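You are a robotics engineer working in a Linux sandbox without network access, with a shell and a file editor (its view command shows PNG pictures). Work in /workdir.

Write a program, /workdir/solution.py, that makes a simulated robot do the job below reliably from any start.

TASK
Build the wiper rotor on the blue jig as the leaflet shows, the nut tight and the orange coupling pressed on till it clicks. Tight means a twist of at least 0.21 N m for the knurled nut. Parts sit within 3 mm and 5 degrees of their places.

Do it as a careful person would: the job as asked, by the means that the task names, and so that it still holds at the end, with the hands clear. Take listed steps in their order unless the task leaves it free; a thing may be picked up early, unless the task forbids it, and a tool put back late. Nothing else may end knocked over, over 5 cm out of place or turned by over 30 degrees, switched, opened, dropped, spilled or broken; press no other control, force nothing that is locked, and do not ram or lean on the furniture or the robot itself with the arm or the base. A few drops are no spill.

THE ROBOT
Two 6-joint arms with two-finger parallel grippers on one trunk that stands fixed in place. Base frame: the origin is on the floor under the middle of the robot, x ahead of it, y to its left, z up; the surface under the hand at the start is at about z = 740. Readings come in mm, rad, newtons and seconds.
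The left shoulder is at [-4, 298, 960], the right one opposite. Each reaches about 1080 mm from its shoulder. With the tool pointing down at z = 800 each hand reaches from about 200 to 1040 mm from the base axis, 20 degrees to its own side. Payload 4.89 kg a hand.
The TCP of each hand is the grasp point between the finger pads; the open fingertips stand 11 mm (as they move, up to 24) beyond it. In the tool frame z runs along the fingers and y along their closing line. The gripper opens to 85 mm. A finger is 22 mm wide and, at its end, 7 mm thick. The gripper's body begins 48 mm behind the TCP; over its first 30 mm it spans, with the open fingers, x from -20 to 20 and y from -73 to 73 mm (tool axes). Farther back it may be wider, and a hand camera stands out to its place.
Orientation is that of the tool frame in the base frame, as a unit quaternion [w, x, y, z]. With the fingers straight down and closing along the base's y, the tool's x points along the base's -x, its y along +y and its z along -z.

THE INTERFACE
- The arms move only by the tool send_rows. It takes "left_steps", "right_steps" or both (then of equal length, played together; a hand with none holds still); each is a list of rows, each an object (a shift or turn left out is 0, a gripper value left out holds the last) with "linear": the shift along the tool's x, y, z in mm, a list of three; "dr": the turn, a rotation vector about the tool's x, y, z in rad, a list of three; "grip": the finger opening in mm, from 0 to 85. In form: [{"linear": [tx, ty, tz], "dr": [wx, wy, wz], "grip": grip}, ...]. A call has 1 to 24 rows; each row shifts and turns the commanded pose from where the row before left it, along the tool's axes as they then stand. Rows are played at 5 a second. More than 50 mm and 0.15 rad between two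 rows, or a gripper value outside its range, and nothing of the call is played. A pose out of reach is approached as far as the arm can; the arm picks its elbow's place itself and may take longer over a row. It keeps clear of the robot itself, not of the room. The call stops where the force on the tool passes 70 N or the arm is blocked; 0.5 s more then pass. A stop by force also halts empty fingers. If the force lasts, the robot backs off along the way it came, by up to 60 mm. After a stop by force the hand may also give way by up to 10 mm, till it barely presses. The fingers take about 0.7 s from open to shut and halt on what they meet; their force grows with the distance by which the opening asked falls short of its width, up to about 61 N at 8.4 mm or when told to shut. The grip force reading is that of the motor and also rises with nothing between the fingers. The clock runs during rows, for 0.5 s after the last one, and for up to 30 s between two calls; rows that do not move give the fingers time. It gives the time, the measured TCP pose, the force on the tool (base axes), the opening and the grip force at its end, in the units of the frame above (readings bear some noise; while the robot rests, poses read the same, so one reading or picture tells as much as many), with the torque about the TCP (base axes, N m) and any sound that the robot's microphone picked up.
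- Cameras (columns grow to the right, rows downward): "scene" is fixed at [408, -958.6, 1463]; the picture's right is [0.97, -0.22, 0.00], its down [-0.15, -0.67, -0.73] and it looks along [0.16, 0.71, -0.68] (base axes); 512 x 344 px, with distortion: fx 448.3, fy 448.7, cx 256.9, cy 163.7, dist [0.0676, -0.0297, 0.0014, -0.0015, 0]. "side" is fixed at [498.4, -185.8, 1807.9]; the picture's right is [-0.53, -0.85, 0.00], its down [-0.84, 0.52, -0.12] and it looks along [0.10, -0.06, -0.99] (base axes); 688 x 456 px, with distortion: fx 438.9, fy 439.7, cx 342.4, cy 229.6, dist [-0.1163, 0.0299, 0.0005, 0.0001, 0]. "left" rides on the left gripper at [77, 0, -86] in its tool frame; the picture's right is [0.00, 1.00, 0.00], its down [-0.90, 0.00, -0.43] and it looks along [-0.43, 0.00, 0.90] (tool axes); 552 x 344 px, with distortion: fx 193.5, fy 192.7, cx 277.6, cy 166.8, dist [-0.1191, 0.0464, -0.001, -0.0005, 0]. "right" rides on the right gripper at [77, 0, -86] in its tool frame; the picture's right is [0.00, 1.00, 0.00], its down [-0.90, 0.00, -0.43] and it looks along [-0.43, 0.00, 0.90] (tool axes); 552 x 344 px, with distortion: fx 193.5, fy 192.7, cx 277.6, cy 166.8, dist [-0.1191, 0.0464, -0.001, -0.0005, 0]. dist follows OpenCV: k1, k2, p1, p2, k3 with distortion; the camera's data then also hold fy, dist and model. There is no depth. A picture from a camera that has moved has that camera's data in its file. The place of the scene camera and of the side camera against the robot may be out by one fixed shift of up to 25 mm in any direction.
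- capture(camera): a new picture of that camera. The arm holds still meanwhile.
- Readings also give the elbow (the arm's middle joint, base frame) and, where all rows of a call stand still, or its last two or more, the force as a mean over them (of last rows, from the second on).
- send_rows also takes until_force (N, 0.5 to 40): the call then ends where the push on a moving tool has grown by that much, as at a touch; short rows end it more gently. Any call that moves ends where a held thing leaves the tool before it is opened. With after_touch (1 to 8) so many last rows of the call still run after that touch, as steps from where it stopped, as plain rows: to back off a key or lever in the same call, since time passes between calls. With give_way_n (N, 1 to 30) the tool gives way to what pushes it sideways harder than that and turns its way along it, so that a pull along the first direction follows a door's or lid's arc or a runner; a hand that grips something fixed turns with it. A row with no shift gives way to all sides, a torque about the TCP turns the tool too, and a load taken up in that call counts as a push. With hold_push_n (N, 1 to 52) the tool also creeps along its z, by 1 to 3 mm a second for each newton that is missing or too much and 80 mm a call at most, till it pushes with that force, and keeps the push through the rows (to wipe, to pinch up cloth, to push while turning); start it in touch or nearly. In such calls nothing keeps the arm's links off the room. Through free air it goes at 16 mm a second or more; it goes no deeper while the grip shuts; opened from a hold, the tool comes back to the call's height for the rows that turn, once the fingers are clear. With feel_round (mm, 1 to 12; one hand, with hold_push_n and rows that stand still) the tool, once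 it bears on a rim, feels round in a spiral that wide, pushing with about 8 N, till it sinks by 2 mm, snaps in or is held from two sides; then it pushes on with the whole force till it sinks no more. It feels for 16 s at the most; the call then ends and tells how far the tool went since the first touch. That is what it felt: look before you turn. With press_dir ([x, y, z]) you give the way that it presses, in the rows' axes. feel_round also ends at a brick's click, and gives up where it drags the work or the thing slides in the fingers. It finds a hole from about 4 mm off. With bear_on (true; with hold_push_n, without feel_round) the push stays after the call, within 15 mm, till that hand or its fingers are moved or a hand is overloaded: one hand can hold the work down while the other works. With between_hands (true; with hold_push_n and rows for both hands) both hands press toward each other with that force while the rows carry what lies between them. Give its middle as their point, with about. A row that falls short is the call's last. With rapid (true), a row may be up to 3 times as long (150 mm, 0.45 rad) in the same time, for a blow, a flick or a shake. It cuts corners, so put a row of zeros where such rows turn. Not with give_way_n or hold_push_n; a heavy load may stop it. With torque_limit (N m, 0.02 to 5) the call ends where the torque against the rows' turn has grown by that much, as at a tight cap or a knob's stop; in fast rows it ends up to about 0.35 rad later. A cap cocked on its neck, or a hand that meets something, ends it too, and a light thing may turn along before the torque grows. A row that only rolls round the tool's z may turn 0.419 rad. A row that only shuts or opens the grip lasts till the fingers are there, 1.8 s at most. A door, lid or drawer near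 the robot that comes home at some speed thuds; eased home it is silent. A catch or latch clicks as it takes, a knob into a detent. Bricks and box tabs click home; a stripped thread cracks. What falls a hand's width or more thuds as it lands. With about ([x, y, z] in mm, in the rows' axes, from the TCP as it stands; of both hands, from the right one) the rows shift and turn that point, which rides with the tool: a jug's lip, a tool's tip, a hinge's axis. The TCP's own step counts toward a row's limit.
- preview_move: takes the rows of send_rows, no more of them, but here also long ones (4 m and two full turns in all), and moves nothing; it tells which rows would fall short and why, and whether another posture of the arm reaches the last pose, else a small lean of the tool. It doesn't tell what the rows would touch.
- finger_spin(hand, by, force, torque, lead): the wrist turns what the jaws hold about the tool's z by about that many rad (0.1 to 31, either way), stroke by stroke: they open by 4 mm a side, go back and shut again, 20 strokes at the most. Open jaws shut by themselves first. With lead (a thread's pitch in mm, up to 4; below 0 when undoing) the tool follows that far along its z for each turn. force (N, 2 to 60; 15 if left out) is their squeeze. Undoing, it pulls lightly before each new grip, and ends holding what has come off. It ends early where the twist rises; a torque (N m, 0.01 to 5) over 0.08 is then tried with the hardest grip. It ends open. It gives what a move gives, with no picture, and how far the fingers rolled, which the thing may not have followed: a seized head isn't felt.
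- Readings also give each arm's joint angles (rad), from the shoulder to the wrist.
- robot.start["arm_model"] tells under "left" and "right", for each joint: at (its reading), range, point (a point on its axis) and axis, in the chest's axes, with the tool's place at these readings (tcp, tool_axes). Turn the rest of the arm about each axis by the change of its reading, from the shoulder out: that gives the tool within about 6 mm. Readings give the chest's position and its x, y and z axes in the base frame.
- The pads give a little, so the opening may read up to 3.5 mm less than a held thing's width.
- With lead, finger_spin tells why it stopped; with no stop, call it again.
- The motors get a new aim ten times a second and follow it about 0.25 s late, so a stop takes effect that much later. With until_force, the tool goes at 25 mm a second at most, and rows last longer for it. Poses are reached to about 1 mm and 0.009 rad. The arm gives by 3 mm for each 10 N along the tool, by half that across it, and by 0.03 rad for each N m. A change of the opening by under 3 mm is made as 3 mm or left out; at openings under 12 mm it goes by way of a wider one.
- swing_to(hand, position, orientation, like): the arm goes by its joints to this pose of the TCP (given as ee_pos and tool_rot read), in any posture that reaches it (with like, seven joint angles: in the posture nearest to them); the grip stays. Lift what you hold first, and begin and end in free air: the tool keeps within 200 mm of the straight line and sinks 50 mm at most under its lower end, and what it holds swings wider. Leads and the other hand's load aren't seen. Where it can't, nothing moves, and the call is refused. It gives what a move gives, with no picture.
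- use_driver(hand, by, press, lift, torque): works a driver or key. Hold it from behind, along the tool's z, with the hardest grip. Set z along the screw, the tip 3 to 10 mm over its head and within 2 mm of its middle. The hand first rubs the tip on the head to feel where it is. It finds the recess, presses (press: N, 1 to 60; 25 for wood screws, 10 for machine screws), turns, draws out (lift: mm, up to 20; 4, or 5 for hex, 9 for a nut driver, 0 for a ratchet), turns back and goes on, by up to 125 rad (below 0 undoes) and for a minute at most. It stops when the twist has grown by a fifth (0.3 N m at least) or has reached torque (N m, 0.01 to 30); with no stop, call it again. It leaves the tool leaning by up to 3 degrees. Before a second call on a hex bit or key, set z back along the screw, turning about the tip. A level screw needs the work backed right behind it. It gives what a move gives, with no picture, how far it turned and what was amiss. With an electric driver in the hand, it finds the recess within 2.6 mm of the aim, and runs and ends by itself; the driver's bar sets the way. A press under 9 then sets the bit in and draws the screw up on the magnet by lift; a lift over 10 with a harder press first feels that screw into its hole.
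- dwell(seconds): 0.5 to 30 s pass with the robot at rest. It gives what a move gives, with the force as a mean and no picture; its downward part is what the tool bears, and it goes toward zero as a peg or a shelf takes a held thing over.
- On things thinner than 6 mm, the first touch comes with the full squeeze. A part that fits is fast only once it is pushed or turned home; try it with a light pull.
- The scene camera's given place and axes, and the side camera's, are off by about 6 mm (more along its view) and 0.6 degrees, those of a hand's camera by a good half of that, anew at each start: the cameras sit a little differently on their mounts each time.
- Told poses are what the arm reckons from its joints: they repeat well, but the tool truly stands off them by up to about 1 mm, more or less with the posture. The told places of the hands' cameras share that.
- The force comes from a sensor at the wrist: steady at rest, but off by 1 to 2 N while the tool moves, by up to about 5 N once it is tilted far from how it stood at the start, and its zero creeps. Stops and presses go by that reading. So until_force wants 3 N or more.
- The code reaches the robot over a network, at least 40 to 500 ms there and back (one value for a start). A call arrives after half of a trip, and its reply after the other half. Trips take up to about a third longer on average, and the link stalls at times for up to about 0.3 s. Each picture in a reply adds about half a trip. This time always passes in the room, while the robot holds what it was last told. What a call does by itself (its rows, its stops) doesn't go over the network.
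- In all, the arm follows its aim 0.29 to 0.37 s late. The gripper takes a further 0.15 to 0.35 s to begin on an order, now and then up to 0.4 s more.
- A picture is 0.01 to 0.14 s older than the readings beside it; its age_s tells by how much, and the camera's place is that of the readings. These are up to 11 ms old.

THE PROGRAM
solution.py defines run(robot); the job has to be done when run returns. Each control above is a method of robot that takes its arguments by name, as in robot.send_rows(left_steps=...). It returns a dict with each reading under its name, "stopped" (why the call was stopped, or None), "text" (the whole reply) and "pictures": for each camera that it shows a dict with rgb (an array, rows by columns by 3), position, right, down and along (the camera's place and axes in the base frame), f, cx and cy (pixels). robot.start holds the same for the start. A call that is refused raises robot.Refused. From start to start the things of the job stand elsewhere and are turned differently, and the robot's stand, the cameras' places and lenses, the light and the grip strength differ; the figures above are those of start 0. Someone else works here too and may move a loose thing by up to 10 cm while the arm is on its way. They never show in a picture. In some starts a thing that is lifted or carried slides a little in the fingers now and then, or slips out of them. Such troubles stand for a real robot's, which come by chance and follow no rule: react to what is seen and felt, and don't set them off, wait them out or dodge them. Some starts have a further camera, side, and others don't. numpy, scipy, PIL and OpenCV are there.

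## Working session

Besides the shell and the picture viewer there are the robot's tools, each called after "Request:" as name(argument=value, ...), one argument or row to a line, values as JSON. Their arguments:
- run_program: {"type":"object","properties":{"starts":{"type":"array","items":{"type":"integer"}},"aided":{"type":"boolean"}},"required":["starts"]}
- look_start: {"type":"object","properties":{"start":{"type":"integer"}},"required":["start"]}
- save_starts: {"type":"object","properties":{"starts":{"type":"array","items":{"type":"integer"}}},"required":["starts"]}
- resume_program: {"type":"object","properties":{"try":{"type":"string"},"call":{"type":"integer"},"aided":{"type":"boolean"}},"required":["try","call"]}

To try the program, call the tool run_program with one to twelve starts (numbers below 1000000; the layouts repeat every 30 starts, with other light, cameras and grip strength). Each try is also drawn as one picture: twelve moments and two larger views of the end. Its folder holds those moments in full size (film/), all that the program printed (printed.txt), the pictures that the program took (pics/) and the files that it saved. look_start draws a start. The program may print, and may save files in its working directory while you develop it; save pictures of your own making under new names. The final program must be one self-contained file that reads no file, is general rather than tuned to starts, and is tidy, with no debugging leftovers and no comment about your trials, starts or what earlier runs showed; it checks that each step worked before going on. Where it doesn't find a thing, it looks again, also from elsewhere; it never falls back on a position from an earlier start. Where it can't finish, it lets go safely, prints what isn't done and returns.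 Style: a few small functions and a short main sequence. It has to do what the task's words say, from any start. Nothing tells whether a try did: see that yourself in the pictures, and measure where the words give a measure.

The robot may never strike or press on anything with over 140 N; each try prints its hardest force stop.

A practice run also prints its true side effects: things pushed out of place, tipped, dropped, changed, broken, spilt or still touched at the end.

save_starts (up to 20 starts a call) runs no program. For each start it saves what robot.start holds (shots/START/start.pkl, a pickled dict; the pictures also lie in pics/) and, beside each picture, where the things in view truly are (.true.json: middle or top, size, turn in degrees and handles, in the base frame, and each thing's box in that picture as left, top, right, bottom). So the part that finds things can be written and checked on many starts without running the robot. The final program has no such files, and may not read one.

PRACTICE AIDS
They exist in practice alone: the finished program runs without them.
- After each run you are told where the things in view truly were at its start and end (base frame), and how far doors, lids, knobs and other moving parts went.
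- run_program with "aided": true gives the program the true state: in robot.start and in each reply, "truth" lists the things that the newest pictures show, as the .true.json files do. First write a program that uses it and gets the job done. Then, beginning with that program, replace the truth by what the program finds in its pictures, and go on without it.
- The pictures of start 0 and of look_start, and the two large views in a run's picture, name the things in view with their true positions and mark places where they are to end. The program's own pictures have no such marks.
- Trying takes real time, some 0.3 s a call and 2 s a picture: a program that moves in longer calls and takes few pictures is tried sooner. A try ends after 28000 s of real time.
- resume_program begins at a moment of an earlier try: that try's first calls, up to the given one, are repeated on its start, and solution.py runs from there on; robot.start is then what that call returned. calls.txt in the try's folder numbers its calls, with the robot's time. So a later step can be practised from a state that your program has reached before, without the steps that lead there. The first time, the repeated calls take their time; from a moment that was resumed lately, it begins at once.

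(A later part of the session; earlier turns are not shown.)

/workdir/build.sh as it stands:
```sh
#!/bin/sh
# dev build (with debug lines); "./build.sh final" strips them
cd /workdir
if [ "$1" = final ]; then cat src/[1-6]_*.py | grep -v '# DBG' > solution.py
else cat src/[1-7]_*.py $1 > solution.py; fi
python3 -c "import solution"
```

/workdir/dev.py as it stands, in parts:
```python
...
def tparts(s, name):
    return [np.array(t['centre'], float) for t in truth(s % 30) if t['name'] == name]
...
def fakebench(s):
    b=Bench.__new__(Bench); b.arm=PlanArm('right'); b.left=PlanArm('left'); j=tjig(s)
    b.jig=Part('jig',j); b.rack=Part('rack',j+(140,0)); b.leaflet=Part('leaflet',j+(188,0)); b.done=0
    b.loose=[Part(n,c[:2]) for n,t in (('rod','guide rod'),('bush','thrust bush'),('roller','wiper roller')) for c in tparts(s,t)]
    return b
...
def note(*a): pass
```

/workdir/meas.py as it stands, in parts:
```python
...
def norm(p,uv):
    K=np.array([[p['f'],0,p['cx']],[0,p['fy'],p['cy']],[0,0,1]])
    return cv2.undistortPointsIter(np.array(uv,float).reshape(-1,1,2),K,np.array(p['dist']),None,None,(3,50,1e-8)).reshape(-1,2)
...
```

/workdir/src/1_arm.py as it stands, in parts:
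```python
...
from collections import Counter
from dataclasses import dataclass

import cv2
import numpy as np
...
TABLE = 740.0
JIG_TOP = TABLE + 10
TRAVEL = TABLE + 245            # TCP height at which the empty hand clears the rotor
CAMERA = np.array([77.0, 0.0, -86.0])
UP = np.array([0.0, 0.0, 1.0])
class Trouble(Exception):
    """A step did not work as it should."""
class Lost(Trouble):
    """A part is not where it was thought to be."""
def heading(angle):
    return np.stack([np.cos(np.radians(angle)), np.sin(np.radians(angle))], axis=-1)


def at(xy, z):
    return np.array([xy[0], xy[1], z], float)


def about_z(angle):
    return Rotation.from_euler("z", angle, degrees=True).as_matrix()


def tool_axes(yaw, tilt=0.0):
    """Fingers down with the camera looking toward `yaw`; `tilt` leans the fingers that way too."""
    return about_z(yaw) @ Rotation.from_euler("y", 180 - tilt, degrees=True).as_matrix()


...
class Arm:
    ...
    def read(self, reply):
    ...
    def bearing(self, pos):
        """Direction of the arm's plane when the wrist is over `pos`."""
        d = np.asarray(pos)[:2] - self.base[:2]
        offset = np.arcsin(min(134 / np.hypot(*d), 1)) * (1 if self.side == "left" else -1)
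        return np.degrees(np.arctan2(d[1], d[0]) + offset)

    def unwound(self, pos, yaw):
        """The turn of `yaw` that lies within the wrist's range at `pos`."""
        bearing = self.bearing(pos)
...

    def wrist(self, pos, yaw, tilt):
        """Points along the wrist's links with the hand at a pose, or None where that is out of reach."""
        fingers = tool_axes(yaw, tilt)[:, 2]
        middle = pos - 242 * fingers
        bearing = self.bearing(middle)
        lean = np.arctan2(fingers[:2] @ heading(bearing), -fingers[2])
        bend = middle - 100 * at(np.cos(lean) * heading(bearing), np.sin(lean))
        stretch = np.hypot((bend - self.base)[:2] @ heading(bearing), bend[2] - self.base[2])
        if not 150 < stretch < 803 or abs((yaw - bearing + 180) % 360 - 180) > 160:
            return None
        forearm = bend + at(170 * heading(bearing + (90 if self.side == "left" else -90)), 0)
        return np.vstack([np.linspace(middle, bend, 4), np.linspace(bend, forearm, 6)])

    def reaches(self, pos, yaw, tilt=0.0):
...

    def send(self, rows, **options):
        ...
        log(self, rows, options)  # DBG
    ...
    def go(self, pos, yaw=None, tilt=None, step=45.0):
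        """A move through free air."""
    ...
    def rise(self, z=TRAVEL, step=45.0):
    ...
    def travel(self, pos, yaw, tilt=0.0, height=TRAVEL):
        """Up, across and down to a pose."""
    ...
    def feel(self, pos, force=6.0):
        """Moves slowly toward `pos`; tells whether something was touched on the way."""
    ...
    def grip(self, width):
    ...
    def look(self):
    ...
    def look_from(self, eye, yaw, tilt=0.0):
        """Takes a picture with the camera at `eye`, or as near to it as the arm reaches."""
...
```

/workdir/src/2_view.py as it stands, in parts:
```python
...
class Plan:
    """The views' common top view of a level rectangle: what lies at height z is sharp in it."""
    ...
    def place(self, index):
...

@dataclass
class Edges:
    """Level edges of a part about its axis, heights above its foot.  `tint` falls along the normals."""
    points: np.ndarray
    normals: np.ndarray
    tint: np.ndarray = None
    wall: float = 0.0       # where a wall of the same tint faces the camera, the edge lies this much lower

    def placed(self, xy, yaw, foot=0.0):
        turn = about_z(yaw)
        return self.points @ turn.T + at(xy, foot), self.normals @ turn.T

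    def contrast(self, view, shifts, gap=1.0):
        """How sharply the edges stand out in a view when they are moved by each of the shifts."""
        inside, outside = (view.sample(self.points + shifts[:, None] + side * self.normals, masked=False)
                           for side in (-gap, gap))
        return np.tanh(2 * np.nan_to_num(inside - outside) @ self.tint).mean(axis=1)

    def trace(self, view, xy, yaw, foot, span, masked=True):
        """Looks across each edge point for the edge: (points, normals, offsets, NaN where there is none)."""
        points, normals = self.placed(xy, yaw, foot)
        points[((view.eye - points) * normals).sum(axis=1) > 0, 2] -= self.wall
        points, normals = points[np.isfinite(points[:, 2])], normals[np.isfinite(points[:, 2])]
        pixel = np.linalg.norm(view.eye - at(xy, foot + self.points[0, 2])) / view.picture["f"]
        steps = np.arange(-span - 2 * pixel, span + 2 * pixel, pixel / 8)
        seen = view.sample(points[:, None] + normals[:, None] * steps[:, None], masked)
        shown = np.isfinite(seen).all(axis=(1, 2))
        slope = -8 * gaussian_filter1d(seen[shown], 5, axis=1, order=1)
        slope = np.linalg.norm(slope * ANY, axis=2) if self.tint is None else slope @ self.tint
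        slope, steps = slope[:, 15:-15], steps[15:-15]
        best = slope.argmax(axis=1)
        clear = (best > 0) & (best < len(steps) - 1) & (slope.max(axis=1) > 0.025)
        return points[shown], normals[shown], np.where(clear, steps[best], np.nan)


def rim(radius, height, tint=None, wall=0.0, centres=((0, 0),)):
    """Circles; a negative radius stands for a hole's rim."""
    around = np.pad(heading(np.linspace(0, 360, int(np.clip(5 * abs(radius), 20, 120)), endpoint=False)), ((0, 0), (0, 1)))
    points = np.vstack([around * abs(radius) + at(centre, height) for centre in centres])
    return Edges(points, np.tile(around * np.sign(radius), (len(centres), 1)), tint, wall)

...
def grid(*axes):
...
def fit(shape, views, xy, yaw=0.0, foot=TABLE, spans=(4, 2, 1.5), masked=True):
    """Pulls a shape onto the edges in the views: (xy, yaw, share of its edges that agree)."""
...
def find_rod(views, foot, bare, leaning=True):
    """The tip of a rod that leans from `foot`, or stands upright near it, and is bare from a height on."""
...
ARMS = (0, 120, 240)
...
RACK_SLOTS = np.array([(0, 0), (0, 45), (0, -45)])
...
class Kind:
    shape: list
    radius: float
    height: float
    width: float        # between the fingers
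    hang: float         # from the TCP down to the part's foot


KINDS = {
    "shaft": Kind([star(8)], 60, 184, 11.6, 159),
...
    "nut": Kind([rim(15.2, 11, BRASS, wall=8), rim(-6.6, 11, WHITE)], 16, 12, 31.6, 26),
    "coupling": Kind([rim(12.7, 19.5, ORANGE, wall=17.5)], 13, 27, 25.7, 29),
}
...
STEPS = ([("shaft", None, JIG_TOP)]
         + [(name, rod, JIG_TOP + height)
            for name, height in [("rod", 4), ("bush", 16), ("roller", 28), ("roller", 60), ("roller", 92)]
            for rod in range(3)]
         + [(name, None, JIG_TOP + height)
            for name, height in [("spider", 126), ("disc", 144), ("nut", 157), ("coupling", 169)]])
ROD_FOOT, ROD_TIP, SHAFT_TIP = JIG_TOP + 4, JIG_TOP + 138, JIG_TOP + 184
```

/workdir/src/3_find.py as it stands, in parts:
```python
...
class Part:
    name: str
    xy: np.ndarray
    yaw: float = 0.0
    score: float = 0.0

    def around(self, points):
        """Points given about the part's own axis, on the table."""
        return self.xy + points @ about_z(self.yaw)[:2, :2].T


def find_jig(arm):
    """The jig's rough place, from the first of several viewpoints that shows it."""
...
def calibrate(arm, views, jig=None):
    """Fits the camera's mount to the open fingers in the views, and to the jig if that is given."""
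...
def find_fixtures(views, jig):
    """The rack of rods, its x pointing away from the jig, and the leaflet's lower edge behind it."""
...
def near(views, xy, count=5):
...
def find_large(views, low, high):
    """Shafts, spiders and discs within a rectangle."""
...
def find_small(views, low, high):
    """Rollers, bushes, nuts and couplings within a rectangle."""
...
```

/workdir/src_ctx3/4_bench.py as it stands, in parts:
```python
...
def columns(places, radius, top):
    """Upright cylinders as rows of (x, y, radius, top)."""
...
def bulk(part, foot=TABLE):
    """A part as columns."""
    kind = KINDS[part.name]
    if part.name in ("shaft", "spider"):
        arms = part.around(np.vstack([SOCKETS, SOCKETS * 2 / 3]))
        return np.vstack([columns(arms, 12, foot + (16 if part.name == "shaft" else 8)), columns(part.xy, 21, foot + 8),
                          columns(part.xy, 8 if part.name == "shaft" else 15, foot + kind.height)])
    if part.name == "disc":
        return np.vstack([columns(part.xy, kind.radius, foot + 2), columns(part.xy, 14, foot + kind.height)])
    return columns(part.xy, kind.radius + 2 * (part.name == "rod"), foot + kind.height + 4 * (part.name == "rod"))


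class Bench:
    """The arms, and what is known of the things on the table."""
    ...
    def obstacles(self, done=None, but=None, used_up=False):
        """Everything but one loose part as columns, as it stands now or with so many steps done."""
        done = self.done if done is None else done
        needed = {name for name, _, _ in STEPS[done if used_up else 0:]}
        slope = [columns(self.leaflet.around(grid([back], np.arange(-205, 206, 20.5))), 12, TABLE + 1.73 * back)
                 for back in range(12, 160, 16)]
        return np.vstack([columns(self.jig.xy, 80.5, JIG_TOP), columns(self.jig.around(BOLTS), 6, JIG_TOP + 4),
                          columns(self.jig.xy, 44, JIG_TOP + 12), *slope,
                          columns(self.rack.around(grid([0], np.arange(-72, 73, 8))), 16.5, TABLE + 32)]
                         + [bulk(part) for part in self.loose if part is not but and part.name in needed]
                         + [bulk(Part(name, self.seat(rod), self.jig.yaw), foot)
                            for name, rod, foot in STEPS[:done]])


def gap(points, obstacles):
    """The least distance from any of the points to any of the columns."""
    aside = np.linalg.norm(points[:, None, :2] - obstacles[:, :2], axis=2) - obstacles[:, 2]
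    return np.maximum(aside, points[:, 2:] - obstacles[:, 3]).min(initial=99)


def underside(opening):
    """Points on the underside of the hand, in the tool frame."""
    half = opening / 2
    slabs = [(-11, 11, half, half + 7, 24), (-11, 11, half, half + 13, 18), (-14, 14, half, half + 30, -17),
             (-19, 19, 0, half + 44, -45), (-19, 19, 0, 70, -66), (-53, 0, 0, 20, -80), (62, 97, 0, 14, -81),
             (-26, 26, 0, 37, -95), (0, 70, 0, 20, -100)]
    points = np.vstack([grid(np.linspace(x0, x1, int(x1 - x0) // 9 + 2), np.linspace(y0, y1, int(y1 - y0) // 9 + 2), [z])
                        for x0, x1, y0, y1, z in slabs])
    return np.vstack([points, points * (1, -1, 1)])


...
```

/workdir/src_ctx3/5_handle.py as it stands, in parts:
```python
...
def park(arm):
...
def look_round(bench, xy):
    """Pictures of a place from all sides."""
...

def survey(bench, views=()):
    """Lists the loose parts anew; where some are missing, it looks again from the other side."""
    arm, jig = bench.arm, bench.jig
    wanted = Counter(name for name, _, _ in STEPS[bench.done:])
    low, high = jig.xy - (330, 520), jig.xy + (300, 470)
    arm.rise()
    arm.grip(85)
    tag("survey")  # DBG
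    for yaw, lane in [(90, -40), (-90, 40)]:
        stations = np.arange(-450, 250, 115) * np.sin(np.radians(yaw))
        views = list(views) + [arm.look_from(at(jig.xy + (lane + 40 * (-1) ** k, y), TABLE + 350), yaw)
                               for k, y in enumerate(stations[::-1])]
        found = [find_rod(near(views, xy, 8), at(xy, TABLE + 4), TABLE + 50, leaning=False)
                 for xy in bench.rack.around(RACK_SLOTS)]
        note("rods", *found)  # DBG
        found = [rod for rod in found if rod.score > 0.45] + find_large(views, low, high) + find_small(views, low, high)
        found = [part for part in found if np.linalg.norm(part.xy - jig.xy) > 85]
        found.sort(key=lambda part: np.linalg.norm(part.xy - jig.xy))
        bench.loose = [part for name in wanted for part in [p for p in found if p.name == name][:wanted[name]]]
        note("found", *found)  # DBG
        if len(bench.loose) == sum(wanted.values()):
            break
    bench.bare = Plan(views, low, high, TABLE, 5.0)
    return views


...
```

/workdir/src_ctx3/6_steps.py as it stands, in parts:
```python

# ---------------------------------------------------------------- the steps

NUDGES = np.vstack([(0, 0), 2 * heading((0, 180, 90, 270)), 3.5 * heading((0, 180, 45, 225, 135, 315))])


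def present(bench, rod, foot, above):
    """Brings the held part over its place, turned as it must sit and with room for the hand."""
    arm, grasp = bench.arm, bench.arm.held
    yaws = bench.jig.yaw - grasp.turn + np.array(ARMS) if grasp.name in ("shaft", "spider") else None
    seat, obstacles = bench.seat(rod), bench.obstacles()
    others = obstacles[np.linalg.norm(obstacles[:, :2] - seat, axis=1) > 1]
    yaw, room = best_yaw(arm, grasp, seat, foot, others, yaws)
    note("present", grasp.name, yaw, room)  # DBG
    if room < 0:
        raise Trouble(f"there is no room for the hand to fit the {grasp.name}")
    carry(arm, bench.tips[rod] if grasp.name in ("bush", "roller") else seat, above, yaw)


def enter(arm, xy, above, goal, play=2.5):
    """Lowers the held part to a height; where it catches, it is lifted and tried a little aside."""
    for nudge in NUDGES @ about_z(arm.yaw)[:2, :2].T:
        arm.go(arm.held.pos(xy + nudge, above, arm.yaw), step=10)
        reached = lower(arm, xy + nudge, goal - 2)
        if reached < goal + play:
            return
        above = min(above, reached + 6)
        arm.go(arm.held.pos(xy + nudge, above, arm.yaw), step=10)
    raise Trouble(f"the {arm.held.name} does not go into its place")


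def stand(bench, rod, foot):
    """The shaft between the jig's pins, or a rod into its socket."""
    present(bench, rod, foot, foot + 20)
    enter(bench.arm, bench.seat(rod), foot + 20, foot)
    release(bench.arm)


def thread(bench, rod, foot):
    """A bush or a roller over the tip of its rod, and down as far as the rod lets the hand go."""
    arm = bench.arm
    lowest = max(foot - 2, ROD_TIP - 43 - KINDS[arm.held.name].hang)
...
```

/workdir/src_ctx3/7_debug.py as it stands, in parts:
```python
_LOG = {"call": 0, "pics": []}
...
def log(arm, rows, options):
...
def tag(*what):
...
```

```bash
cd /workdir && python3 - <<'E'
def sub(f,a,b):
    s=open(f).read(); assert a in s,(f,a); open(f,'w').write(s.replace(a,b))
f='src/1_arm.py'
sub(f,'''        fingers = tool_axes(yaw, tilt)[:, 2]
        middle''','''        back, _, fingers = tool_axes(yaw, tilt).T
        middle''')
sub(f,'''        if not 150 < stretch < 803 or abs((yaw - bearing + 180) % 360 - 180) > 160:
            return None''','''        if not 150 < stretch < 803 or min(back @ (bend - middle) / 100, heading(yaw) @ heading(bearing)) < -0.94:
            return None''')
f='src/4_bench.py'
s=open(f).read()
s=s.replace('''    kind = KINDS[part.name]
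    if part.name in ("shaft", "spider"):''','''    kind = KINDS[part.name]
    if part.lying:
        axis = part.around(grid(np.linspace(-kind.height / 2, kind.height / 2, kind.height // 8 + 2), [0]))
        return columns(axis, kind.radius, foot + 2 * kind.radius)
    if part.name in ("shaft", "spider"):''')
a=s.index('@dataclass\nclass Grasp')
s=s[:a]+'''@dataclass
class Grasp:
    """How the hand holds a part."""
    name: str
    tilt: float             # of the hand, when the part is upright
    foot: np.ndarray        # the part's foot, from the TCP in the tool frame
    turn: float = 0.0       # the part's yaw less the hand's

    def pos(self, xy, foot, yaw):
        """Where the TCP is when the part's foot is at a given place."""
        return at(xy, foot) - tool_axes(yaw, self.tilt) @ self.foot

    @property
    def opening(self):
        return KINDS[self.name].width + 13


def floor(name):
    """The height at which a loose part stands."""
    return TABLE + 4 * (name == "rod")


def grasps(name):
    """The ways to hold a standing part, the plainest first, each with what it costs in mm of clearance."""
    for tilt in (0, 10, -10, 18, -18, 26, 34):
        for aside, higher in {"bush": [(0, 0), (-5, 0), (5, 0)], "rod": [(0, 0), (0, 10)]}.get(name, [(0, 0)]):
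            below = KINDS[name].hang - 18 + higher + (11 + abs(aside)) * abs(np.sin(np.radians(tilt)))
            cost = 2 * bool(tilt) + abs(tilt) / 10 + abs(aside) / 4 + higher / 3
            yield Grasp(name, tilt, (aside, 0, 18) - below * tool_axes(0, tilt)[2]), cost


def room(arm, pos, yaw, tilt, opening, obstacles):
    """The room round the hand at a pose; -99 where that is out of reach."""
    wrist = arm.wrist(pos, yaw, tilt)
    if wrist is None or not arm.reaches(at(pos, TRAVEL), yaw, tilt):
        return -99.0
    aside = np.linalg.norm(obstacles[:, :2] - pos[:2], axis=1) - obstacles[:, 2]
    return min(gap(pos + underside(opening) @ tool_axes(yaw, tilt).T, obstacles[aside < 170]),
               gap(wrist - 48 * UP, obstacles + (0, 0, 40, 0)))


def best_yaw(arm, grasp, xy, foot, obstacles, yaws=None):
    """The yaw that leaves the hand the most room, within reason, and winds the wrist least: (yaw, room)."""
    yaws = np.arange(-180, 180, 7.5) if yaws is None else yaws
    rooms = [room(arm, grasp.pos(xy, foot, yaw), yaw, grasp.tilt, grasp.opening, obstacles) for yaw in yaws]
    best = np.argmax(np.minimum(rooms, 10) - abs(arm.unwound(xy, yaws) - arm.bearing(xy)) / 90)
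    return yaws[best], rooms[best]


def plan_pick(arm, part, obstacles, upright=False):
    """The best way for an arm to take a standing part, as (grasp, yaw), or None."""
    best, value = None, -np.inf
    for grasp, cost in grasps(part.name):
        if 10 - cost > value and not (upright and grasp.tilt):
            yaw, free = best_yaw(arm, grasp, part.xy, floor(part.name), obstacles)
            if free >= 2 and min(free, 10) - cost > value:
                best, value = (grasp, yaw), min(free, 10) - cost
    return best


def plan_raise(arm, part, obstacles):
    """The best way to take a lying part so that a quarter turn stands it up: (grasp, pos, yaw, tilt), or None."""
    kind, ways = KINDS[part.name], []
    for tilt, upright in [(-52, 38), (38, -52), (-45, 45), (25, -65)]:
        for yaw in (part.yaw, part.yaw + 180):
            axes, footward = tool_axes(yaw, tilt), at(heading(yaw), 0) * np.sign(tilt)
            corner = (11 * np.sign(tilt), 0, 24)
            foot = corner + axes.T @ (0.72 * kind.height * footward + (kind.radius - 1.5) * UP)
            grasp = Grasp(part.name, upright, foot)
            pos = at(part.xy, TABLE + kind.radius) + kind.height / 2 * footward - axes @ foot
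            ways.append((room(arm, pos, yaw, tilt, grasp.opening, obstacles), (grasp, pos, yaw, tilt)))
    free, way = max(ways, key=lambda entry: min(entry[0], 8))
    return way if free >= 2 else None


def clear_height(grasp, xy, yaw, obstacles):
    """The least TCP height at which the hand and the part in it pass safely over a place."""
    axes = tool_axes(yaw, grasp.tilt)
    foot = axes @ grasp.foot
    points = np.vstack([underside(grasp.opening - 13) @ axes.T, foot - 13 * UP])
    aside = np.linalg.norm(xy + points[:, None, :2] - obstacles[:, :2], axis=2) - obstacles[:, 2]
    aside[-1] -= KINDS[grasp.name].radius
    return np.max(obstacles[:, 3] + 12 - points[:, 2:], where=aside < 18, initial=TABLE + 55 - foot[2])
'''
s=s.replace('''def underside(opening):''','''@cache
def underside(opening):''')
open(f,'w').write(s)
sub('src/1_arm.py','from dataclasses import dataclass\n','from dataclasses import dataclass\nfrom functools import cache\n')

f='src/5_handle.py'
s=open(f).read()
a=s.index('def survey(')
s=s[:a]+'''def on_table(bench, part):
    """Tells whether a finding lies on the open table, not on the jig or in a picture of the leaflet."""
    ahead, aside = (part.xy - bench.leaflet.xy) @ about_z(bench.leaflet.yaw)[:2, :2]
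    return np.linalg.norm(part.xy - bench.jig.xy) > 85 and (ahead < 0 or abs(aside) > 215 + ahead / 2)


def survey(bench, views=()):
    """Lists the loose parts anew; where some are missing, it looks again from the other side."""
    arm, jig = bench.arm, bench.jig
    wanted = Counter(name for name, _, _ in STEPS[bench.done:])
    low, high = jig.xy - (330, 520), jig.xy + (300, 470)
    arm.rise()
    arm.grip(85)
    tag("survey")  # DBG
    for yaw, lane in [(90, -40), (-90, 40)]:
        stations = np.arange(-450, 250, 115) * np.sin(np.radians(yaw))
        views = list(views) + [arm.look_from(at(jig.xy + (lane + 40 * (-1) ** k, y), TABLE + 350), yaw)
                               for k, y in enumerate(stations[::-1])]
        found = [find_rod(near(views, xy, 8), at(xy, floor("rod")), TABLE + 50, leaning=False)
                 for xy in bench.rack.around(RACK_SLOTS)]
        note("rods", *found)  # DBG
        found = [rod for rod in found if rod.score > 0.48] + find_large(views, low, high) + find_small(views, low, high)
        found = sorted((p for p in found if on_table(bench, p)), key=lambda p: np.linalg.norm(p.xy - jig.xy))
        bench.loose = [part for name in wanted for part in [p for p in found if p.name == name][:wanted[name]]]
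        note("found", *found)  # DBG
        if len(bench.loose) == sum(wanted.values()):
            break
    bench.bare = Plan(views, low, high, TABLE, 5.0)


def prepare(bench):
    """Finds the jig, calibrates the camera on it, and finds everything else."""
    park(bench.left)
    bench.jig = Part("jig", find_jig(bench.arm))
    views = look_round(bench, bench.jig.xy)
    calibrate(bench.arm, views, bench.jig)
    bench.rack, bench.leaflet = find_fixtures(views, bench.jig)
    note(bench.jig, bench.rack, bench.leaflet)  # DBG
    if min(bench.rack.score, bench.leaflet.score) < 0.6:
        raise Trouble("the rack or the leaflet was not found")
    survey(bench, views)


# ---------------------------------------------------------------- taking and putting

def seize(bench, arm, part, grasp, pos):
    """Goes down to a loose part and shuts the fingers on it."""
    width = KINDS[part.name].width
    arm.go(pos + 32 * UP, step=12)
    if arm.feel(pos) and arm.pos[2] > pos[2] + 2.5:
        raise Lost(f"something is in the way at the {part.name}")
    arm.grip(width - 4)
    note("gripped", arm.pos, arm.pos - pos, arm.width, arm.reply[arm.side + "_grip_force"], arm.force)  # DBG
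    if abs(arm.width - width) > 2.2:
        arm.grip(grasp.opening)
        raise Lost(f"the fingers did not close on the {part.name}")
    grasp.turn = part.yaw - arm.yaw
    arm.held = grasp
    bench.loose.remove(part)


def pick(bench, arm, part, grasp, yaw):
    """Takes a standing part, after a close look at it."""
    foot = floor(part.name)
    arm.travel(at(grasp.pos(part.xy, foot, yaw), TRAVEL), yaw, grasp.tilt)
    arm.grip(grasp.opening)
    arm.go(grasp.pos(part.xy, foot + (50 if part.name in ("roller", "rod", "shaft") else 40), yaw))
    if part.name != "rod":
        tag("hover", part.name, part.xy, part.yaw)  # DBG
        xy, part.yaw, share = fit(KINDS[part.name].shape, [arm.look()], part.xy, part.yaw)
        note("hover", part.name, xy, xy - part.xy, share, "yaw", yaw, "tilt", grasp.tilt)  # DBG
        if share < 0.38:
            raise Lost(f"the {part.name} is no longer where it was")
        part.xy = xy
    seize(bench, arm, part, grasp, grasp.pos(part.xy, foot, yaw))


def pick_lying(bench, arm, part, grasp, pos, yaw, tilt):
    """Takes a lying part and turns it upright in the air."""
    arm.travel(at(pos, TRAVEL), yaw, tilt)
    arm.grip(grasp.opening)
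    seize(bench, arm, part, grasp, pos)
    arm.rise(max(clear_height(grasp, pos[:2], yaw, bench.obstacles()), TABLE + 110), step=15)
    arm.go(arm.aim, yaw, grasp.tilt)


def carry(bench, arm, xy, foot, yaw):
    """Brings the held part's foot to a place, steadily and no higher than the things on the way demand."""
    grasp, obstacles = arm.held, bench.obstacles()
    goal = grasp.pos(xy, foot, yaw)
    way = np.linspace(at(arm.aim, arm.yaw), at(goal, arm.unwound(goal, yaw)), 40)
    heights = np.maximum.accumulate([clear_height(grasp, pose[:2], pose[2], obstacles) for pose in way])
    for leg in sorted({np.searchsorted(heights, heights[0] + 20) - 1, len(way) - 1}):
        arm.rise(heights[leg], step=20)
        arm.go(at(way[leg], max(heights[leg], arm.aim[2])), way[leg, 2], step=25)
    arm.go(goal, step=20)
    tag("over", grasp.name, xy, foot)  # DBG
    arm.look()  # DBG


def lower(arm, xy, foot):
    """Feels the held part down till its foot is at a height or it touches; returns the foot's height."""
    arm.feel(arm.held.pos(xy, foot, arm.yaw))
    note("lowered", arm.pos + arm.axes @ arm.held.foot, "aim", xy, foot)  # DBG
    return (arm.pos + arm.axes @ arm.held.foot)[2]


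def captive(arm):
    """Tells whether the held part is hemmed in from both sides, as in a socket."""
    middle, touches = arm.pos + 2.5 * UP, []
    for side in (-8, 8):
        arm.go(middle)
        touches.append(arm.feel(middle + side * arm.axes[:, 1], force=4))
    arm.go(middle)
    note("captive", touches)  # DBG
    return all(touches)


NUDGES = np.vstack([(0, 0), 2 * heading((0, 180, 90, 270)), 3.5 * heading((0, 180, 45, 225, 135, 315))])


def enter(arm, xy, goal, play=2.5):
    """Lowers the held part to a height; where it catches, it is lifted and tried a little aside."""
    for nudge in NUDGES @ about_z(arm.yaw)[:2, :2].T:
        arm.go(at(arm.held.pos(xy + nudge, 0, arm.yaw), arm.aim[2]))
        reached = lower(arm, xy + nudge, goal - 2)
        if reached < goal + play or arm.held.name in ("shaft", "rod") and captive(arm):
            return
        arm.rise(arm.pos[2] + 6, step=10)
    raise Lost(f"the {arm.held.name} did not go into its place")


def release(arm):
    opening, arm.held = arm.held.opening, None
    arm.grip(opening)
    arm.rise(arm.pos[2] + 55, step=15)
    arm.rise()


def free_spot(bench, arm, name):
    """A bare place near the hand, clear of everything, that this hand and the right one reach upright."""
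    if name == "rod":
        rods = [part.xy for part in bench.loose if part.name == "rod"]
        return max(bench.rack.around(RACK_SLOTS), key=lambda xy: min([99] + [np.linalg.norm(xy - rod) for rod in rods]))
    plan, obstacles = bench.bare, bench.obstacles(len(STEPS))
    plain = np.linalg.norm(np.nan_to_num(plan.colour, nan=1) * (1, 4, 2), axis=2) < 0.45
    spots = plan.place(np.argwhere(cv2.distanceTransform(plain.astype(np.uint8), cv2.DIST_L2, 5) * plan.scale
                                   > KINDS[name].radius + 15))
    spots = np.array([xy for xy in spots[::7] if np.linalg.norm(xy - bench.jig.xy) > 150
                      and all(a.reaches(at(xy, TRAVEL + 30), a.bearing(xy)) for a in (arm, bench.arm))]).reshape(-1, 2)
    if not len(spots):
        raise Trouble(f"there is no free place for the {name}")
    free = np.array([gap(at(xy, TABLE - 99)[None], obstacles) for xy in spots]) - KINDS[name].radius
    return spots[np.argmax(np.minimum(free, 50) - np.linalg.norm(spots - arm.pos[:2], axis=1) / 15)]


def put_down(bench, arm):
    """Stands the held part on a free place on the table, or a rod in the rack."""
    grasp = arm.held
    xy, foot = free_spot(bench, arm, grasp.name), floor(grasp.name)
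    yaw, free = best_yaw(arm, grasp, xy, foot, bench.obstacles())
    note("put down", grasp.name, xy, yaw, free)  # DBG
    if free < 0:
        raise Trouble(f"there is no room to put the {grasp.name} down")
    carry(bench, arm, xy, foot + 50, yaw)
    if grasp.name == "rod":
        enter(arm, xy, foot)
    else:
        lower(arm, xy, foot - 4)
    release(arm)
    bench.loose.append(Part(grasp.name, xy, yaw + grasp.turn))


def shift(bench, part):
    """Stands a part where the right hand can take it upright; the left hand helps where it must."""
    plan, take_up = (plan_raise, pick_lying) if part.lying else (plan_pick, pick)
    for arm in (bench.arm, bench.left):
        way = plan(arm, part, bench.obstacles(but=part))
        if way:
            break
    else:
        raise Trouble(f"neither hand can get at the {part.name}")
    if arm is bench.left:
        park(bench.arm)
        arm.grip(85)
        calibrate(arm, [arm.look_from(at(part.xy - (150, y), TABLE + 330), 0) for y in (-120, -60, 0)])
    take_up(bench, arm, part, *way)
    put_down(bench, arm)
    if arm is bench.left:
        park(arm)


def make_room(bench):
    """Shifts the parts that the right hand could not take upright once the rotor has grown."""
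    for part in list(bench.loose):
        stage = max(k for k, step in enumerate(STEPS) if step[0] == part.name)
        if part.lying or part.name not in ("shaft", "rod") and not plan_pick(
                bench.arm, part, bench.obstacles(stage, part, used_up=True), upright=True):
            shift(bench, part)


def take(bench, name, goal):
    """Picks up the part of that name which is nearest to its goal."""
    for _ in range(3):
        parts = sorted((p for p in bench.loose if p.name == name), key=lambda p: np.linalg.norm(p.xy - goal))
        if not parts:
            raise Lost(f"no {name} was found")
        for part in parts:
            way = not part.lying and plan_pick(bench.arm, part, bench.obstacles(but=part), upright=name != "rod")
            if way:
                return pick(bench, bench.arm, part, *way)
        shift(bench, parts[0])
    raise Trouble(f"the hand cannot get at the {name}")
'''
open(f,'w').write(s)

open('src/6_steps.py','w').write('''

# ---------------------------------------------------------------- the steps

def present(bench, rod, foot, above):
    """Brings the held part over its place, turned as it must sit and with room for the hand."""
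    arm, grasp = bench.arm, bench.arm.held
    yaws = bench.jig.yaw - grasp.turn + np.array(ARMS) if grasp.name in ("shaft", "spider") else None
    yaw, free = best_yaw(arm, grasp, bench.seat(rod), foot, bench.around(rod), yaws)
    note("present", grasp.name, yaw, free)  # DBG
    if free < 0:
        raise Trouble(f"there is no room for the hand to fit the {grasp.name}")
    carry(bench, arm, bench.tips[rod] if grasp.name in ("bush", "roller") else bench.seat(rod), above, yaw)


def stand(bench, rod, foot):
    """The shaft between the jig's pins, or a rod into its socket."""
    present(bench, rod, foot, foot + 38)
    enter(bench.arm, bench.seat(rod), foot)


def thread(bench, rod, foot):
    """A bush or a roller over the tip of its rod, and down as far as the rod lets the hand go."""
    arm = bench.arm
    lowest = max(foot - 2, ROD_TIP - 43 - KINDS[arm.held.name].hang)
    present(bench, rod, lowest, ROD_TIP + 25)
    enter(arm, bench.tips[rod], ROD_TIP - 15)
    lower(arm, bench.seat(rod), ROD_TIP - 32)
    lower(arm, bench.seat(rod), lowest)


def slide_on(bench, rod, foot):
    """A part down over the shaft's tip, till it rests."""
    name = bench.arm.held.name
    present(bench, rod, foot, SHAFT_TIP + 18)
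    enter(bench.arm, bench.jig.xy, foot + KINDS[name].proud, play=4 if name in ("spider", "coupling") else 10)


FITTING = {"shaft": stand, "rod": stand, "bush": thread, "roller": thread}


def straighten(bench):
    """Takes each rod that leans by its top roller and sets it upright, so that the spider's holes meet it."""
    arm, (grasp, _), foot = bench.arm, next(grasps("roller")), ROLLER_TOP - 24
    for rod, tip in enumerate(bench.tips):
        lean = (tip - bench.seat(rod)) * 0.8
        if np.linalg.norm(lean) > 1.5:
            note("straighten", rod, lean)  # DBG
            yaw, _ = best_yaw(arm, grasp, bench.seat(rod), foot, bench.around(rod))
            pos = grasp.pos(bench.seat(rod), foot, yaw)
            arm.travel(at(pos[:2] + lean, TRAVEL), yaw)
            arm.grip(grasp.opening + 6)
            arm.go(pos + at(lean, 45))
            arm.feel(pos + at(lean, 0))
            arm.grip(KINDS["roller"].width - 3)
            arm.go(pos)
            arm.grip(grasp.opening)
            arm.rise(step=20)


def tighten(bench):
    """Runs the nut down the thread till it takes well over the twist that is asked for."""
    arm, (grasp, _), seat = bench.arm, next(grasps("nut")), STEPS[bench.done][2]
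    arm.travel(at(bench.jig.xy, TRAVEL), arm.bearing(bench.jig.xy))
    arm.grip(grasp.opening)
    arm.feel(grasp.pos(bench.jig.xy, seat + KINDS["nut"].proud, arm.yaw))
    for _ in range(4):
        reply = arm.read(bench.robot.finger_spin(hand=arm.side, by=24, force=15, torque=0.32, lead=2.2))
        log(arm, [], {}); note("spin", arm.pos, reply.get("fingers rolled"), reply["text"][-60:])  # DBG
        if reply["stopped"]:
            break
    height = arm.pos[2] - KINDS["nut"].hang - seat
    arm.rise()
    if "rose to the torque" not in reply["text"] or abs(height) > 4:
        raise Trouble("the nut did not come tight at the end of its thread")


def press_home(bench):
    """Presses on the coupling with the shut fingers, ever harder, till it has clicked."""
    arm, seated = bench.arm, STEPS[bench.done][2] + KINDS["coupling"].height + FINGERTIPS
    arm.travel(at(bench.jig.xy, TRAVEL + 10), arm.bearing(bench.jig.xy))
    arm.grip(0)
    arm.feel(at(bench.jig.xy, seated - 2))
    note("on top", arm.pos, seated)  # DBG
    for push in (15, 25, 35, 45, 52):
        if "snap" not in arm.heard:
            arm.send([{}] * 8, hold_push_n=push)
            note("press", push, arm.pos, arm.force)  # DBG
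    arm.rise(TRAVEL + 10, step=10)
    arm.feel(at(bench.jig.xy, seated - 2))
    height = arm.pos[2] - seated
    note("coupling height", height)  # DBG
    arm.rise(TRAVEL + 10, step=10)
    if "snap" not in arm.heard or height > 3:
        raise Trouble("the coupling did not click home")


def find_tip(bench, views, rod, steps):
    """Where a rod's tip leans to: seen on the bare rod, or on the top roller where little of it is bare."""
    seat = bench.seat(rod)
    top = max([JIG_TOP + 16] + [foot + KINDS[name].height for name, k, foot in steps if k == rod and name != "rod"])
    if ROD_TIP - top > 60:
        return find_rod(views, at(seat, ROD_FOOT), top + 3)
    xy, _, share = fit(KINDS["roller"].shape, views, seat, 0, top - 32, (6, 3, 1.5))
    return Part("rod", seat + (xy - seat) * (ROD_TIP - ROD_FOOT) / (top - ROD_FOOT), 0, share)


def in_place(bench):
    """Looks at the rotor, twice if need be: tells whether this step's part is on, and finds the rods' tips."""
    arm, (name, rod, foot) = bench.arm, STEPS[bench.done]
    arm.rise()
    arm.grip(85)
    for offsets in (85 * heading((90, 150, 210, 270)), 65 * heading((290, 240, 120, 70))):
        tag("inspect", name, rod, foot)  # DBG
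        views = [arm.look_from(at(bench.jig.xy + offset, TRAVEL + 86), 0) for offset in offsets]
        if name == "rod":
            there = find_tip(bench, views, rod, []).score > 0.5
        else:
            fits = [fit(KINDS[name].shape, views, bench.seat(rod), bench.jig.yaw, height)
                    for height in {foot, foot + KINDS[name].proud}]
            note("in place", name, *[c for xy, yaw, share in fits for c in (xy - bench.seat(rod), yaw, share)])  # DBG
            there = max(share for _, _, share in fits) > (0.42 if name in ("spider", "disc") else 0.32)
        if there:
            break
    steps = STEPS[:bench.done + there]
    if len(steps) < 17:
        tips = [find_tip(bench, views, k, steps) for k in range(min(len(steps) - 1, 3))]
        note("tips", *[c for k, t in enumerate(tips) for c in (t.xy - bench.seat(k), t.score)])  # DBG
        bench.tips = [tip.xy for tip in tips]
    return there


def tidy(bench):
    """Puts down what a hand still holds, and gets the left arm out of the way."""
    for arm in (bench.left, bench.arm):
        if arm.held:
            put_down(bench, arm)
        arm.rise()
    park(bench.left)


def fit_next(bench):
    """Fits the leaflet's next part; where that goes amiss, it looks round and tries again."""
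    name, rod, foot = STEPS[bench.done]
    note("STEP", bench.done, name, rod, bench.arm.reply["time"])  # DBG
    for again in range(7):
        try:
            if again:
                tidy(bench)
                if in_place(bench):
                    return
                survey(bench)
            if again or not bench.done:
                make_room(bench)
            if name == "spider":
                straighten(bench)
            take(bench, name, bench.seat(rod))
            bench.arm.heard = ""
            FITTING.get(name, slide_on)(bench, rod, foot)
            release(bench.arm)
            if in_place(bench):
                return
            print(f"The {name} is not in its place; looking again.")
        except Lost as why:
            note("LOST", str(why))  # DBG
            print(f"It seems that {why}; looking again.")
    raise Trouble(f"the {name} could not be fitted")


def let_go(bench):
    """Leaves both hands empty and clear of the work, as far as that can be done."""
    for action in (tidy, lambda bench: park(bench.arm)):
        try:
            action(bench)
        except (Trouble, bench.robot.Refused) as why:
            print(f"While clearing up, {why}.")


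def run(robot):
    bench = Bench(robot)
    try:
        prepare(bench)
        for name, _, _ in STEPS:
            fit_next(bench)
            if name == "nut":
                tighten(bench)
            if name == "coupling":
                press_home(bench)
            bench.done += 1
        print("The rotor is built, the nut is tight and the coupling has clicked.")
    except (Trouble, robot.Refused) as why:
        note("STOPPED", str(why))  # DBG
        print(f"Stopped: {why}.  Not done:", ", ".join(name for name, _, _ in STEPS[bench.done:]))
    let_go(bench)
    tag("end"); bench.arm.look_from(at(bench.jig.xy - (120, 0), TABLE + 330), 0)  # DBG
''')
sub('src/4_bench.py','''def gap(points''','''    def around(self, rod):
        """The obstacles but those that stand on a rod's own axis, or the shaft's."""
        obstacles = self.obstacles()
        return obstacles[np.linalg.norm(obstacles[:, :2] - self.seat(rod), axis=1) > 1]


def gap(points''')
s=open('src/4_bench.py').read().replace("STEPS[:done]])\n\n\n    def around","STEPS[:done]])\n\n    def around"); open('src/4_bench.py','w').write(s)
sub('src/2_view.py','''to the part's foot

''','''to the part's foot
    proud: float = 0.0  # how far over its place it first comes to rest

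''')
sub('src/2_view.py','16, 12, 31.6, 26)','16, 12, 31.6, 26, 10)')
sub('src/2_view.py','13, 27, 25.7, 29)','13, 27, 25.7, 29, 9)')
sub('src/2_view.py','ROD_FOOT, ROD_TIP, SHAFT_TIP = JIG_TOP + 4, JIG_TOP + 138, JIG_TOP + 184','ROD_FOOT, ROLLER_TOP, ROD_TIP, SHAFT_TIP = JIG_TOP + 4, JIG_TOP + 124, JIG_TOP + 138, JIG_TOP + 184')
sub('src/1_arm.py','CAMERA = np','FINGERTIPS = 23.6               # beyond the TCP, when shut\nCAMERA = np')
E
cat > t23.py <<'E'
from dev import *
import time
for s in range(30):
    b=fakebench(s); out=[]; t=time.time(); b.loose.append(Part('shaft',tparts(s,'rotor shaft')[0][:2])) if tparts(s,'rotor shaft') else None
    for k in range(3):
        b.done=1+k; b.loose=[p for p in b.loose if p.name!='shaft']
        parts=sorted((p for p in b.loose if p.name=='rod'),key=lambda p:np.linalg.norm(p.xy-b.seat(k)))
        for p in parts:
            w=plan_pick(b.arm,p,b.obstacles(but=p))
            if w: break
        if not w: out.append('NO'); continue
        g,yaw=w; r=best_yaw(b.arm,g,p.xy,744,b.obstacles(but=p))[1]; b.loose.remove(p)
        y2,r2=best_yaw(b.arm,g,b.seat(k),754,b.around(k)); out.append("slot %d tilt %d hang %d yaw %d room %.0f -> yaw %d room %.0f"%((p.xy-b.rack.xy)[1],g.tilt,np.linalg.norm(g.foot),yaw,r,y2,r2))
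    b.done=13; g=next(grasps('roller'))[0]
    if s<8 or b.jig.xy[0]>760: print(s,b.jig.xy,out,[np.round(best_yaw(b.arm,g,b.seat(k),817,b.around(k))).tolist() for k in range(3)],round(time.time()-t,1))
E
python3 t23.py; ./build.sh
```

```text
Traceback (most recent call last):
  File "/workdir/t23.py", line 9, in <module>
    w=plan_pick(b.arm,p,b.obstacles(but=p))
                        ~~~~~~~~~~~^^^^^^^
  File "<string>", line 621, in obstacles
  File "<string>", line 586, in bulk
AttributeError: 'Part' object has no attribute 'lying'
```

```bash
cd /workdir && python3 - <<'E'
def sub(f,a,b):
    s=open(f).read(); assert a in s,(f,a); open(f,'w').write(s.replace(a,b))
sub('src/3_find.py','''    score: float = 0.0

    def around''','''    score: float = 0.0
    lying: bool = False     # then xy is its middle, and yaw the direction of its axis

    def around''')
E
cat > ed.py <<'E'
def sub(f,a,b):
    f='/workdir/src/'+f; s=open(f).read(); assert s.count(a)==1,(f,s.count(a),a); open(f,'w').write(s.replace(a,b))
def between(f,a,b,new):
    f='/workdir/src/'+f; s=open(f).read(); i=s.index(a); j=s.index(b,i+1) if b else len(s); open(f,'w').write(s[:i]+new+s[j:])
E
grep -n "KINDS = " -B12 -A22 src/*.py | cut -c1-170 | head -60; python3 t23.py; ./build.sh
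```

```text
src/2_view.py-245-
src/2_view.py-246-
src/2_view.py-247-@dataclass
src/2_view.py-248-class Kind:
src/2_view.py-249-    shape: list
src/2_view.py-250-    radius: float
src/2_view.py-251-    height: float
src/2_view.py-252-    width: float        # between the fingers
src/2_view.py-253-    hang: float         # from the TCP down to the part's foot
src/2_view.py-254-    proud: float = 0.0  # how far over its place it first comes to rest
src/2_view.py-255-
src/2_view.py-256-
src/2_view.py:257:KINDS = {
src/2_view.py-258-    "shaft": Kind([star(8)], 60, 184, 11.6, 159),
src/2_view.py-259-    "rod": Kind([], 4, 134, 8, 116),
src/2_view.py-260-    "bush": Kind([rim(8.4, 11, BRASS, wall=8), rim(-4.2, 11, WHITE)], 9, 12, 17.8, 26.5),
src/2_view.py-261-    "roller": Kind([rim(12, 31, WHITE), rim(-4.6, 31, WHITE)], 12, 32, 23.7, 28),
src/2_view.py-262-    "spider": Kind([star(7.5), rim(-7, 18, WHITE), rim(-4.4, 7.5, centres=SOCKETS)], 60, 18, 29.7, 33.5),
src/2_view.py-263-    "disc": Kind([rim(49.4, 2), rim(-7, 13, WHITE)], 50, 13, 27.4, 28),
src/2_view.py-264-    "nut": Kind([rim(15.2, 11, BRASS, wall=8), rim(-6.6, 11, WHITE)], 16, 12, 31.6, 26, 10),
src/2_view.py-265-    "coupling": Kind([rim(12.7, 19.5, ORANGE, wall=17.5)], 13, 27, 25.7, 29, 9),
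src/2_view.py-266-}
src/2_view.py-267-
src/2_view.py-268-# The leaflet's order: the part, its rod (None on the shaft), and the height of its foot when it is in place.
src/2_view.py-269-STEPS = ([("shaft", None, JIG_TOP)]
src/2_view.py-270-         + [(name, rod, JIG_TOP + height)
src/2_view.py-271-            for name, height in [("rod", 4), ("bush", 16), ("roller", 28), ("roller", 60), ("roller", 92)]
src/2_view.py-272-            for rod in range(3)]
src/2_view.py-273-         + [(name, None, JIG_TOP + height)
src/2_view.py-274-            for name, height in [("spider", 126), ("disc", 144), ("nut", 157), ("coupling", 169)]])
src/2_view.py-275-ROD_FOOT, ROLLER_TOP, ROD_TIP, SHAFT_TIP = JIG_TOP + 4, JIG_TOP + 124, JIG_TOP + 138, JIG_TOP + 184
0 [ 725. -250.] ['slot 0 tilt 0 hang 116 yaw 45 room 12 -> yaw 0 room 17', 'slot 45 tilt 0 hang 116 yaw 7 room 29 -> yaw -22 room 11', 'slot -45 tilt 0 hang 116 yaw 0 room 45 -> yaw 22 room 11'] [[22.0, 10.0], [98.0, 10.0], [-98.0, 10.0]] 1.4
1 [ 625. -200.] ['slot 0 tilt 0 hang 116 yaw 45 room 12 -> yaw 7 room 17', 'slot 45 tilt 0 hang 116 yaw 7 room 29 -> yaw -22 room 11', 'slot -45 tilt 0 hang 116 yaw 0 room 45 -> yaw 22 room 11'] [[22.0, 10.0], [98.0, 10.0], [-98.0, 10.0]] 1.4
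2 [ 725. -250.] ['slot 0 tilt 0 hang 116 yaw 45 room 12 -> yaw 0 room 17', 'slot 45 tilt 0 hang 116 yaw 7 room 29 -> yaw -22 room 11', 'slot -45 tilt 0 hang 116 yaw 0 room 45 -> yaw 22 room 11'] [[22.0, 10.0], [98.0, 10.0], [-98.0, 10.0]] 1.1
3 [ 625. -300.] ['slot 0 tilt 0 hang 116 yaw -45 room 12 -> yaw 0 room 17', 'slot 45 tilt 0 hang 116 yaw 0 room 30 -> yaw -22 room 11', 'slot -45 tilt 0 hang 116 yaw -7 room 41 -> yaw 22 room 11'] [[-22.0, 10.0], [98.0, 10.0], [-98.0, 10.0]] 1.1
4 [ 675. -200.] ['slot 0 tilt 0 hang 116 yaw 45 room 12 -> yaw 7 room 17', 'slot 45 tilt 0 hang 116 yaw 7 room 29 -> yaw -22 room 11', 'slot -45 tilt 0 hang 116 yaw 0 room 45 -> yaw 22 room 11'] [[22.0, 10.0], [98.0, 10.0], [-98.0, 10.0]] 1.1
5 [ 625. -200.] ['slot 0 tilt 0 hang 116 yaw 45 room 12 -> yaw 7 room 17', 'slot 45 tilt 0 hang 116 yaw 7 room 29 -> yaw -22 room 11', 'slot -45 tilt 0 hang 116 yaw 0 room 45 -> yaw 22 room 11'] [[22.0, 10.0], [98.0, 10.0], [-98.0, 10.0]] 1.3
6 [ 825. -200.] ['slot 0 tilt 26 hang 119 yaw 67 room 8 -> yaw 112 room 13', 'slot 45 tilt 18 hang 118 yaw 7 room 17 -> yaw 0 room 14', 'slot -45 tilt 18 hang 118 yaw 0 room 26 -> yaw 0 room 14'] [[22.0, 10.0], [98.0, 10.0], [-98.0, 10.0]] 0.9
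7 [ 625. -200.] ['slot 0 tilt 0 hang 116 yaw 45 room 12 -> yaw 7 room 17', 'slot 45 tilt 0 hang 116 yaw 7 room 29 -> yaw -22 room 11', 'slot -45 tilt 0 hang 116 yaw 0 room 45 -> yaw 22 room 11'] [[22.0, 10.0], [98.0, 10.0], [-98.0, 10.0]] 1.1
26 [ 825. -200.] ['slot 0 tilt 26 hang 119 yaw 67 room 8 -> yaw 112 room 13', 'slot 45 tilt 18 hang 118 yaw 7 room 17 -> yaw 0 room 14', 'slot -45 tilt 18 hang 118 yaw 0 room 26 -> yaw 0 room 14'] [[22.0, 10.0], [98.0, 10.0], [-98.0, 10.0]] 0.8
```

```bash
cd /workdir && cat > src/9_lay.py <<'E'


def lay(bench, part, turn):
    arm = bench.arm
    grasp = [g for g, c in grasps(part.name) if g.tilt == 34][0]
    yaw, free = best_yaw(arm, grasp, part.xy, floor(part.name), bench.obstacles(but=part))
    note("lay", part, yaw, free)
    if free < 2:
        return
    pick(bench, arm, part, grasp, yaw)
    arm.rise(1060, step=25)
    xy = free_spot(bench, arm, "disc" if part.name == "rod" else "nut")
    yaw = arm.bearing(xy) + turn
    arm.go(at(xy, 1060), yaw, -52)
    arm.go(at(xy, 830))
    arm.feel(at(xy, 755))
    arm.held = None
    arm.grip(50)
    arm.rise(900, step=15)
    arm.go(at(xy, 1000), yaw, 0)
    bench.loose.append(Part("disc" if part.name == "rod" else "nut", xy))


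def run(robot):
    bench = Bench(robot)
    try:
        prepare(bench)
        for name, turn in [("roller", 100), ("bush", -120), ("rod", 130), ("roller", -70), ("coupling", 80)]:
            parts = sorted([p for p in bench.loose if p.name == name], key=lambda p: p.xy[0] + 3 * abs(p.xy[1] - bench.jig.xy[1] - 45) * (name == "rod"))
            try:
                lay(bench, parts[0], turn)
            except Trouble as why:
                note("lay failed", str(why))
                bench.arm.held = None
                bench.arm.rise()
        survey(bench)
        fallen = {}
        for pic in _LOG["pics"][-14:]:
            for t in pic["truth"]:
                if t["tilt"] > 45:
                    fallen[tuple(t["centre"])] = t
        for t in fallen.values():
            note("FALLEN", t)
        tag("close")
        for t in fallen.values():
            for a in (0, 120, 240):
                bench.arm.look_from(at(t["centre"][:2] + 50 * heading(a) - (40, 0), TRAVEL + 86), 0)
    except (Trouble, robot.Refused) as why:
        note("STOPPED", str(why))
E
./build.sh src/9_lay.py
```

```text
(no output)
```

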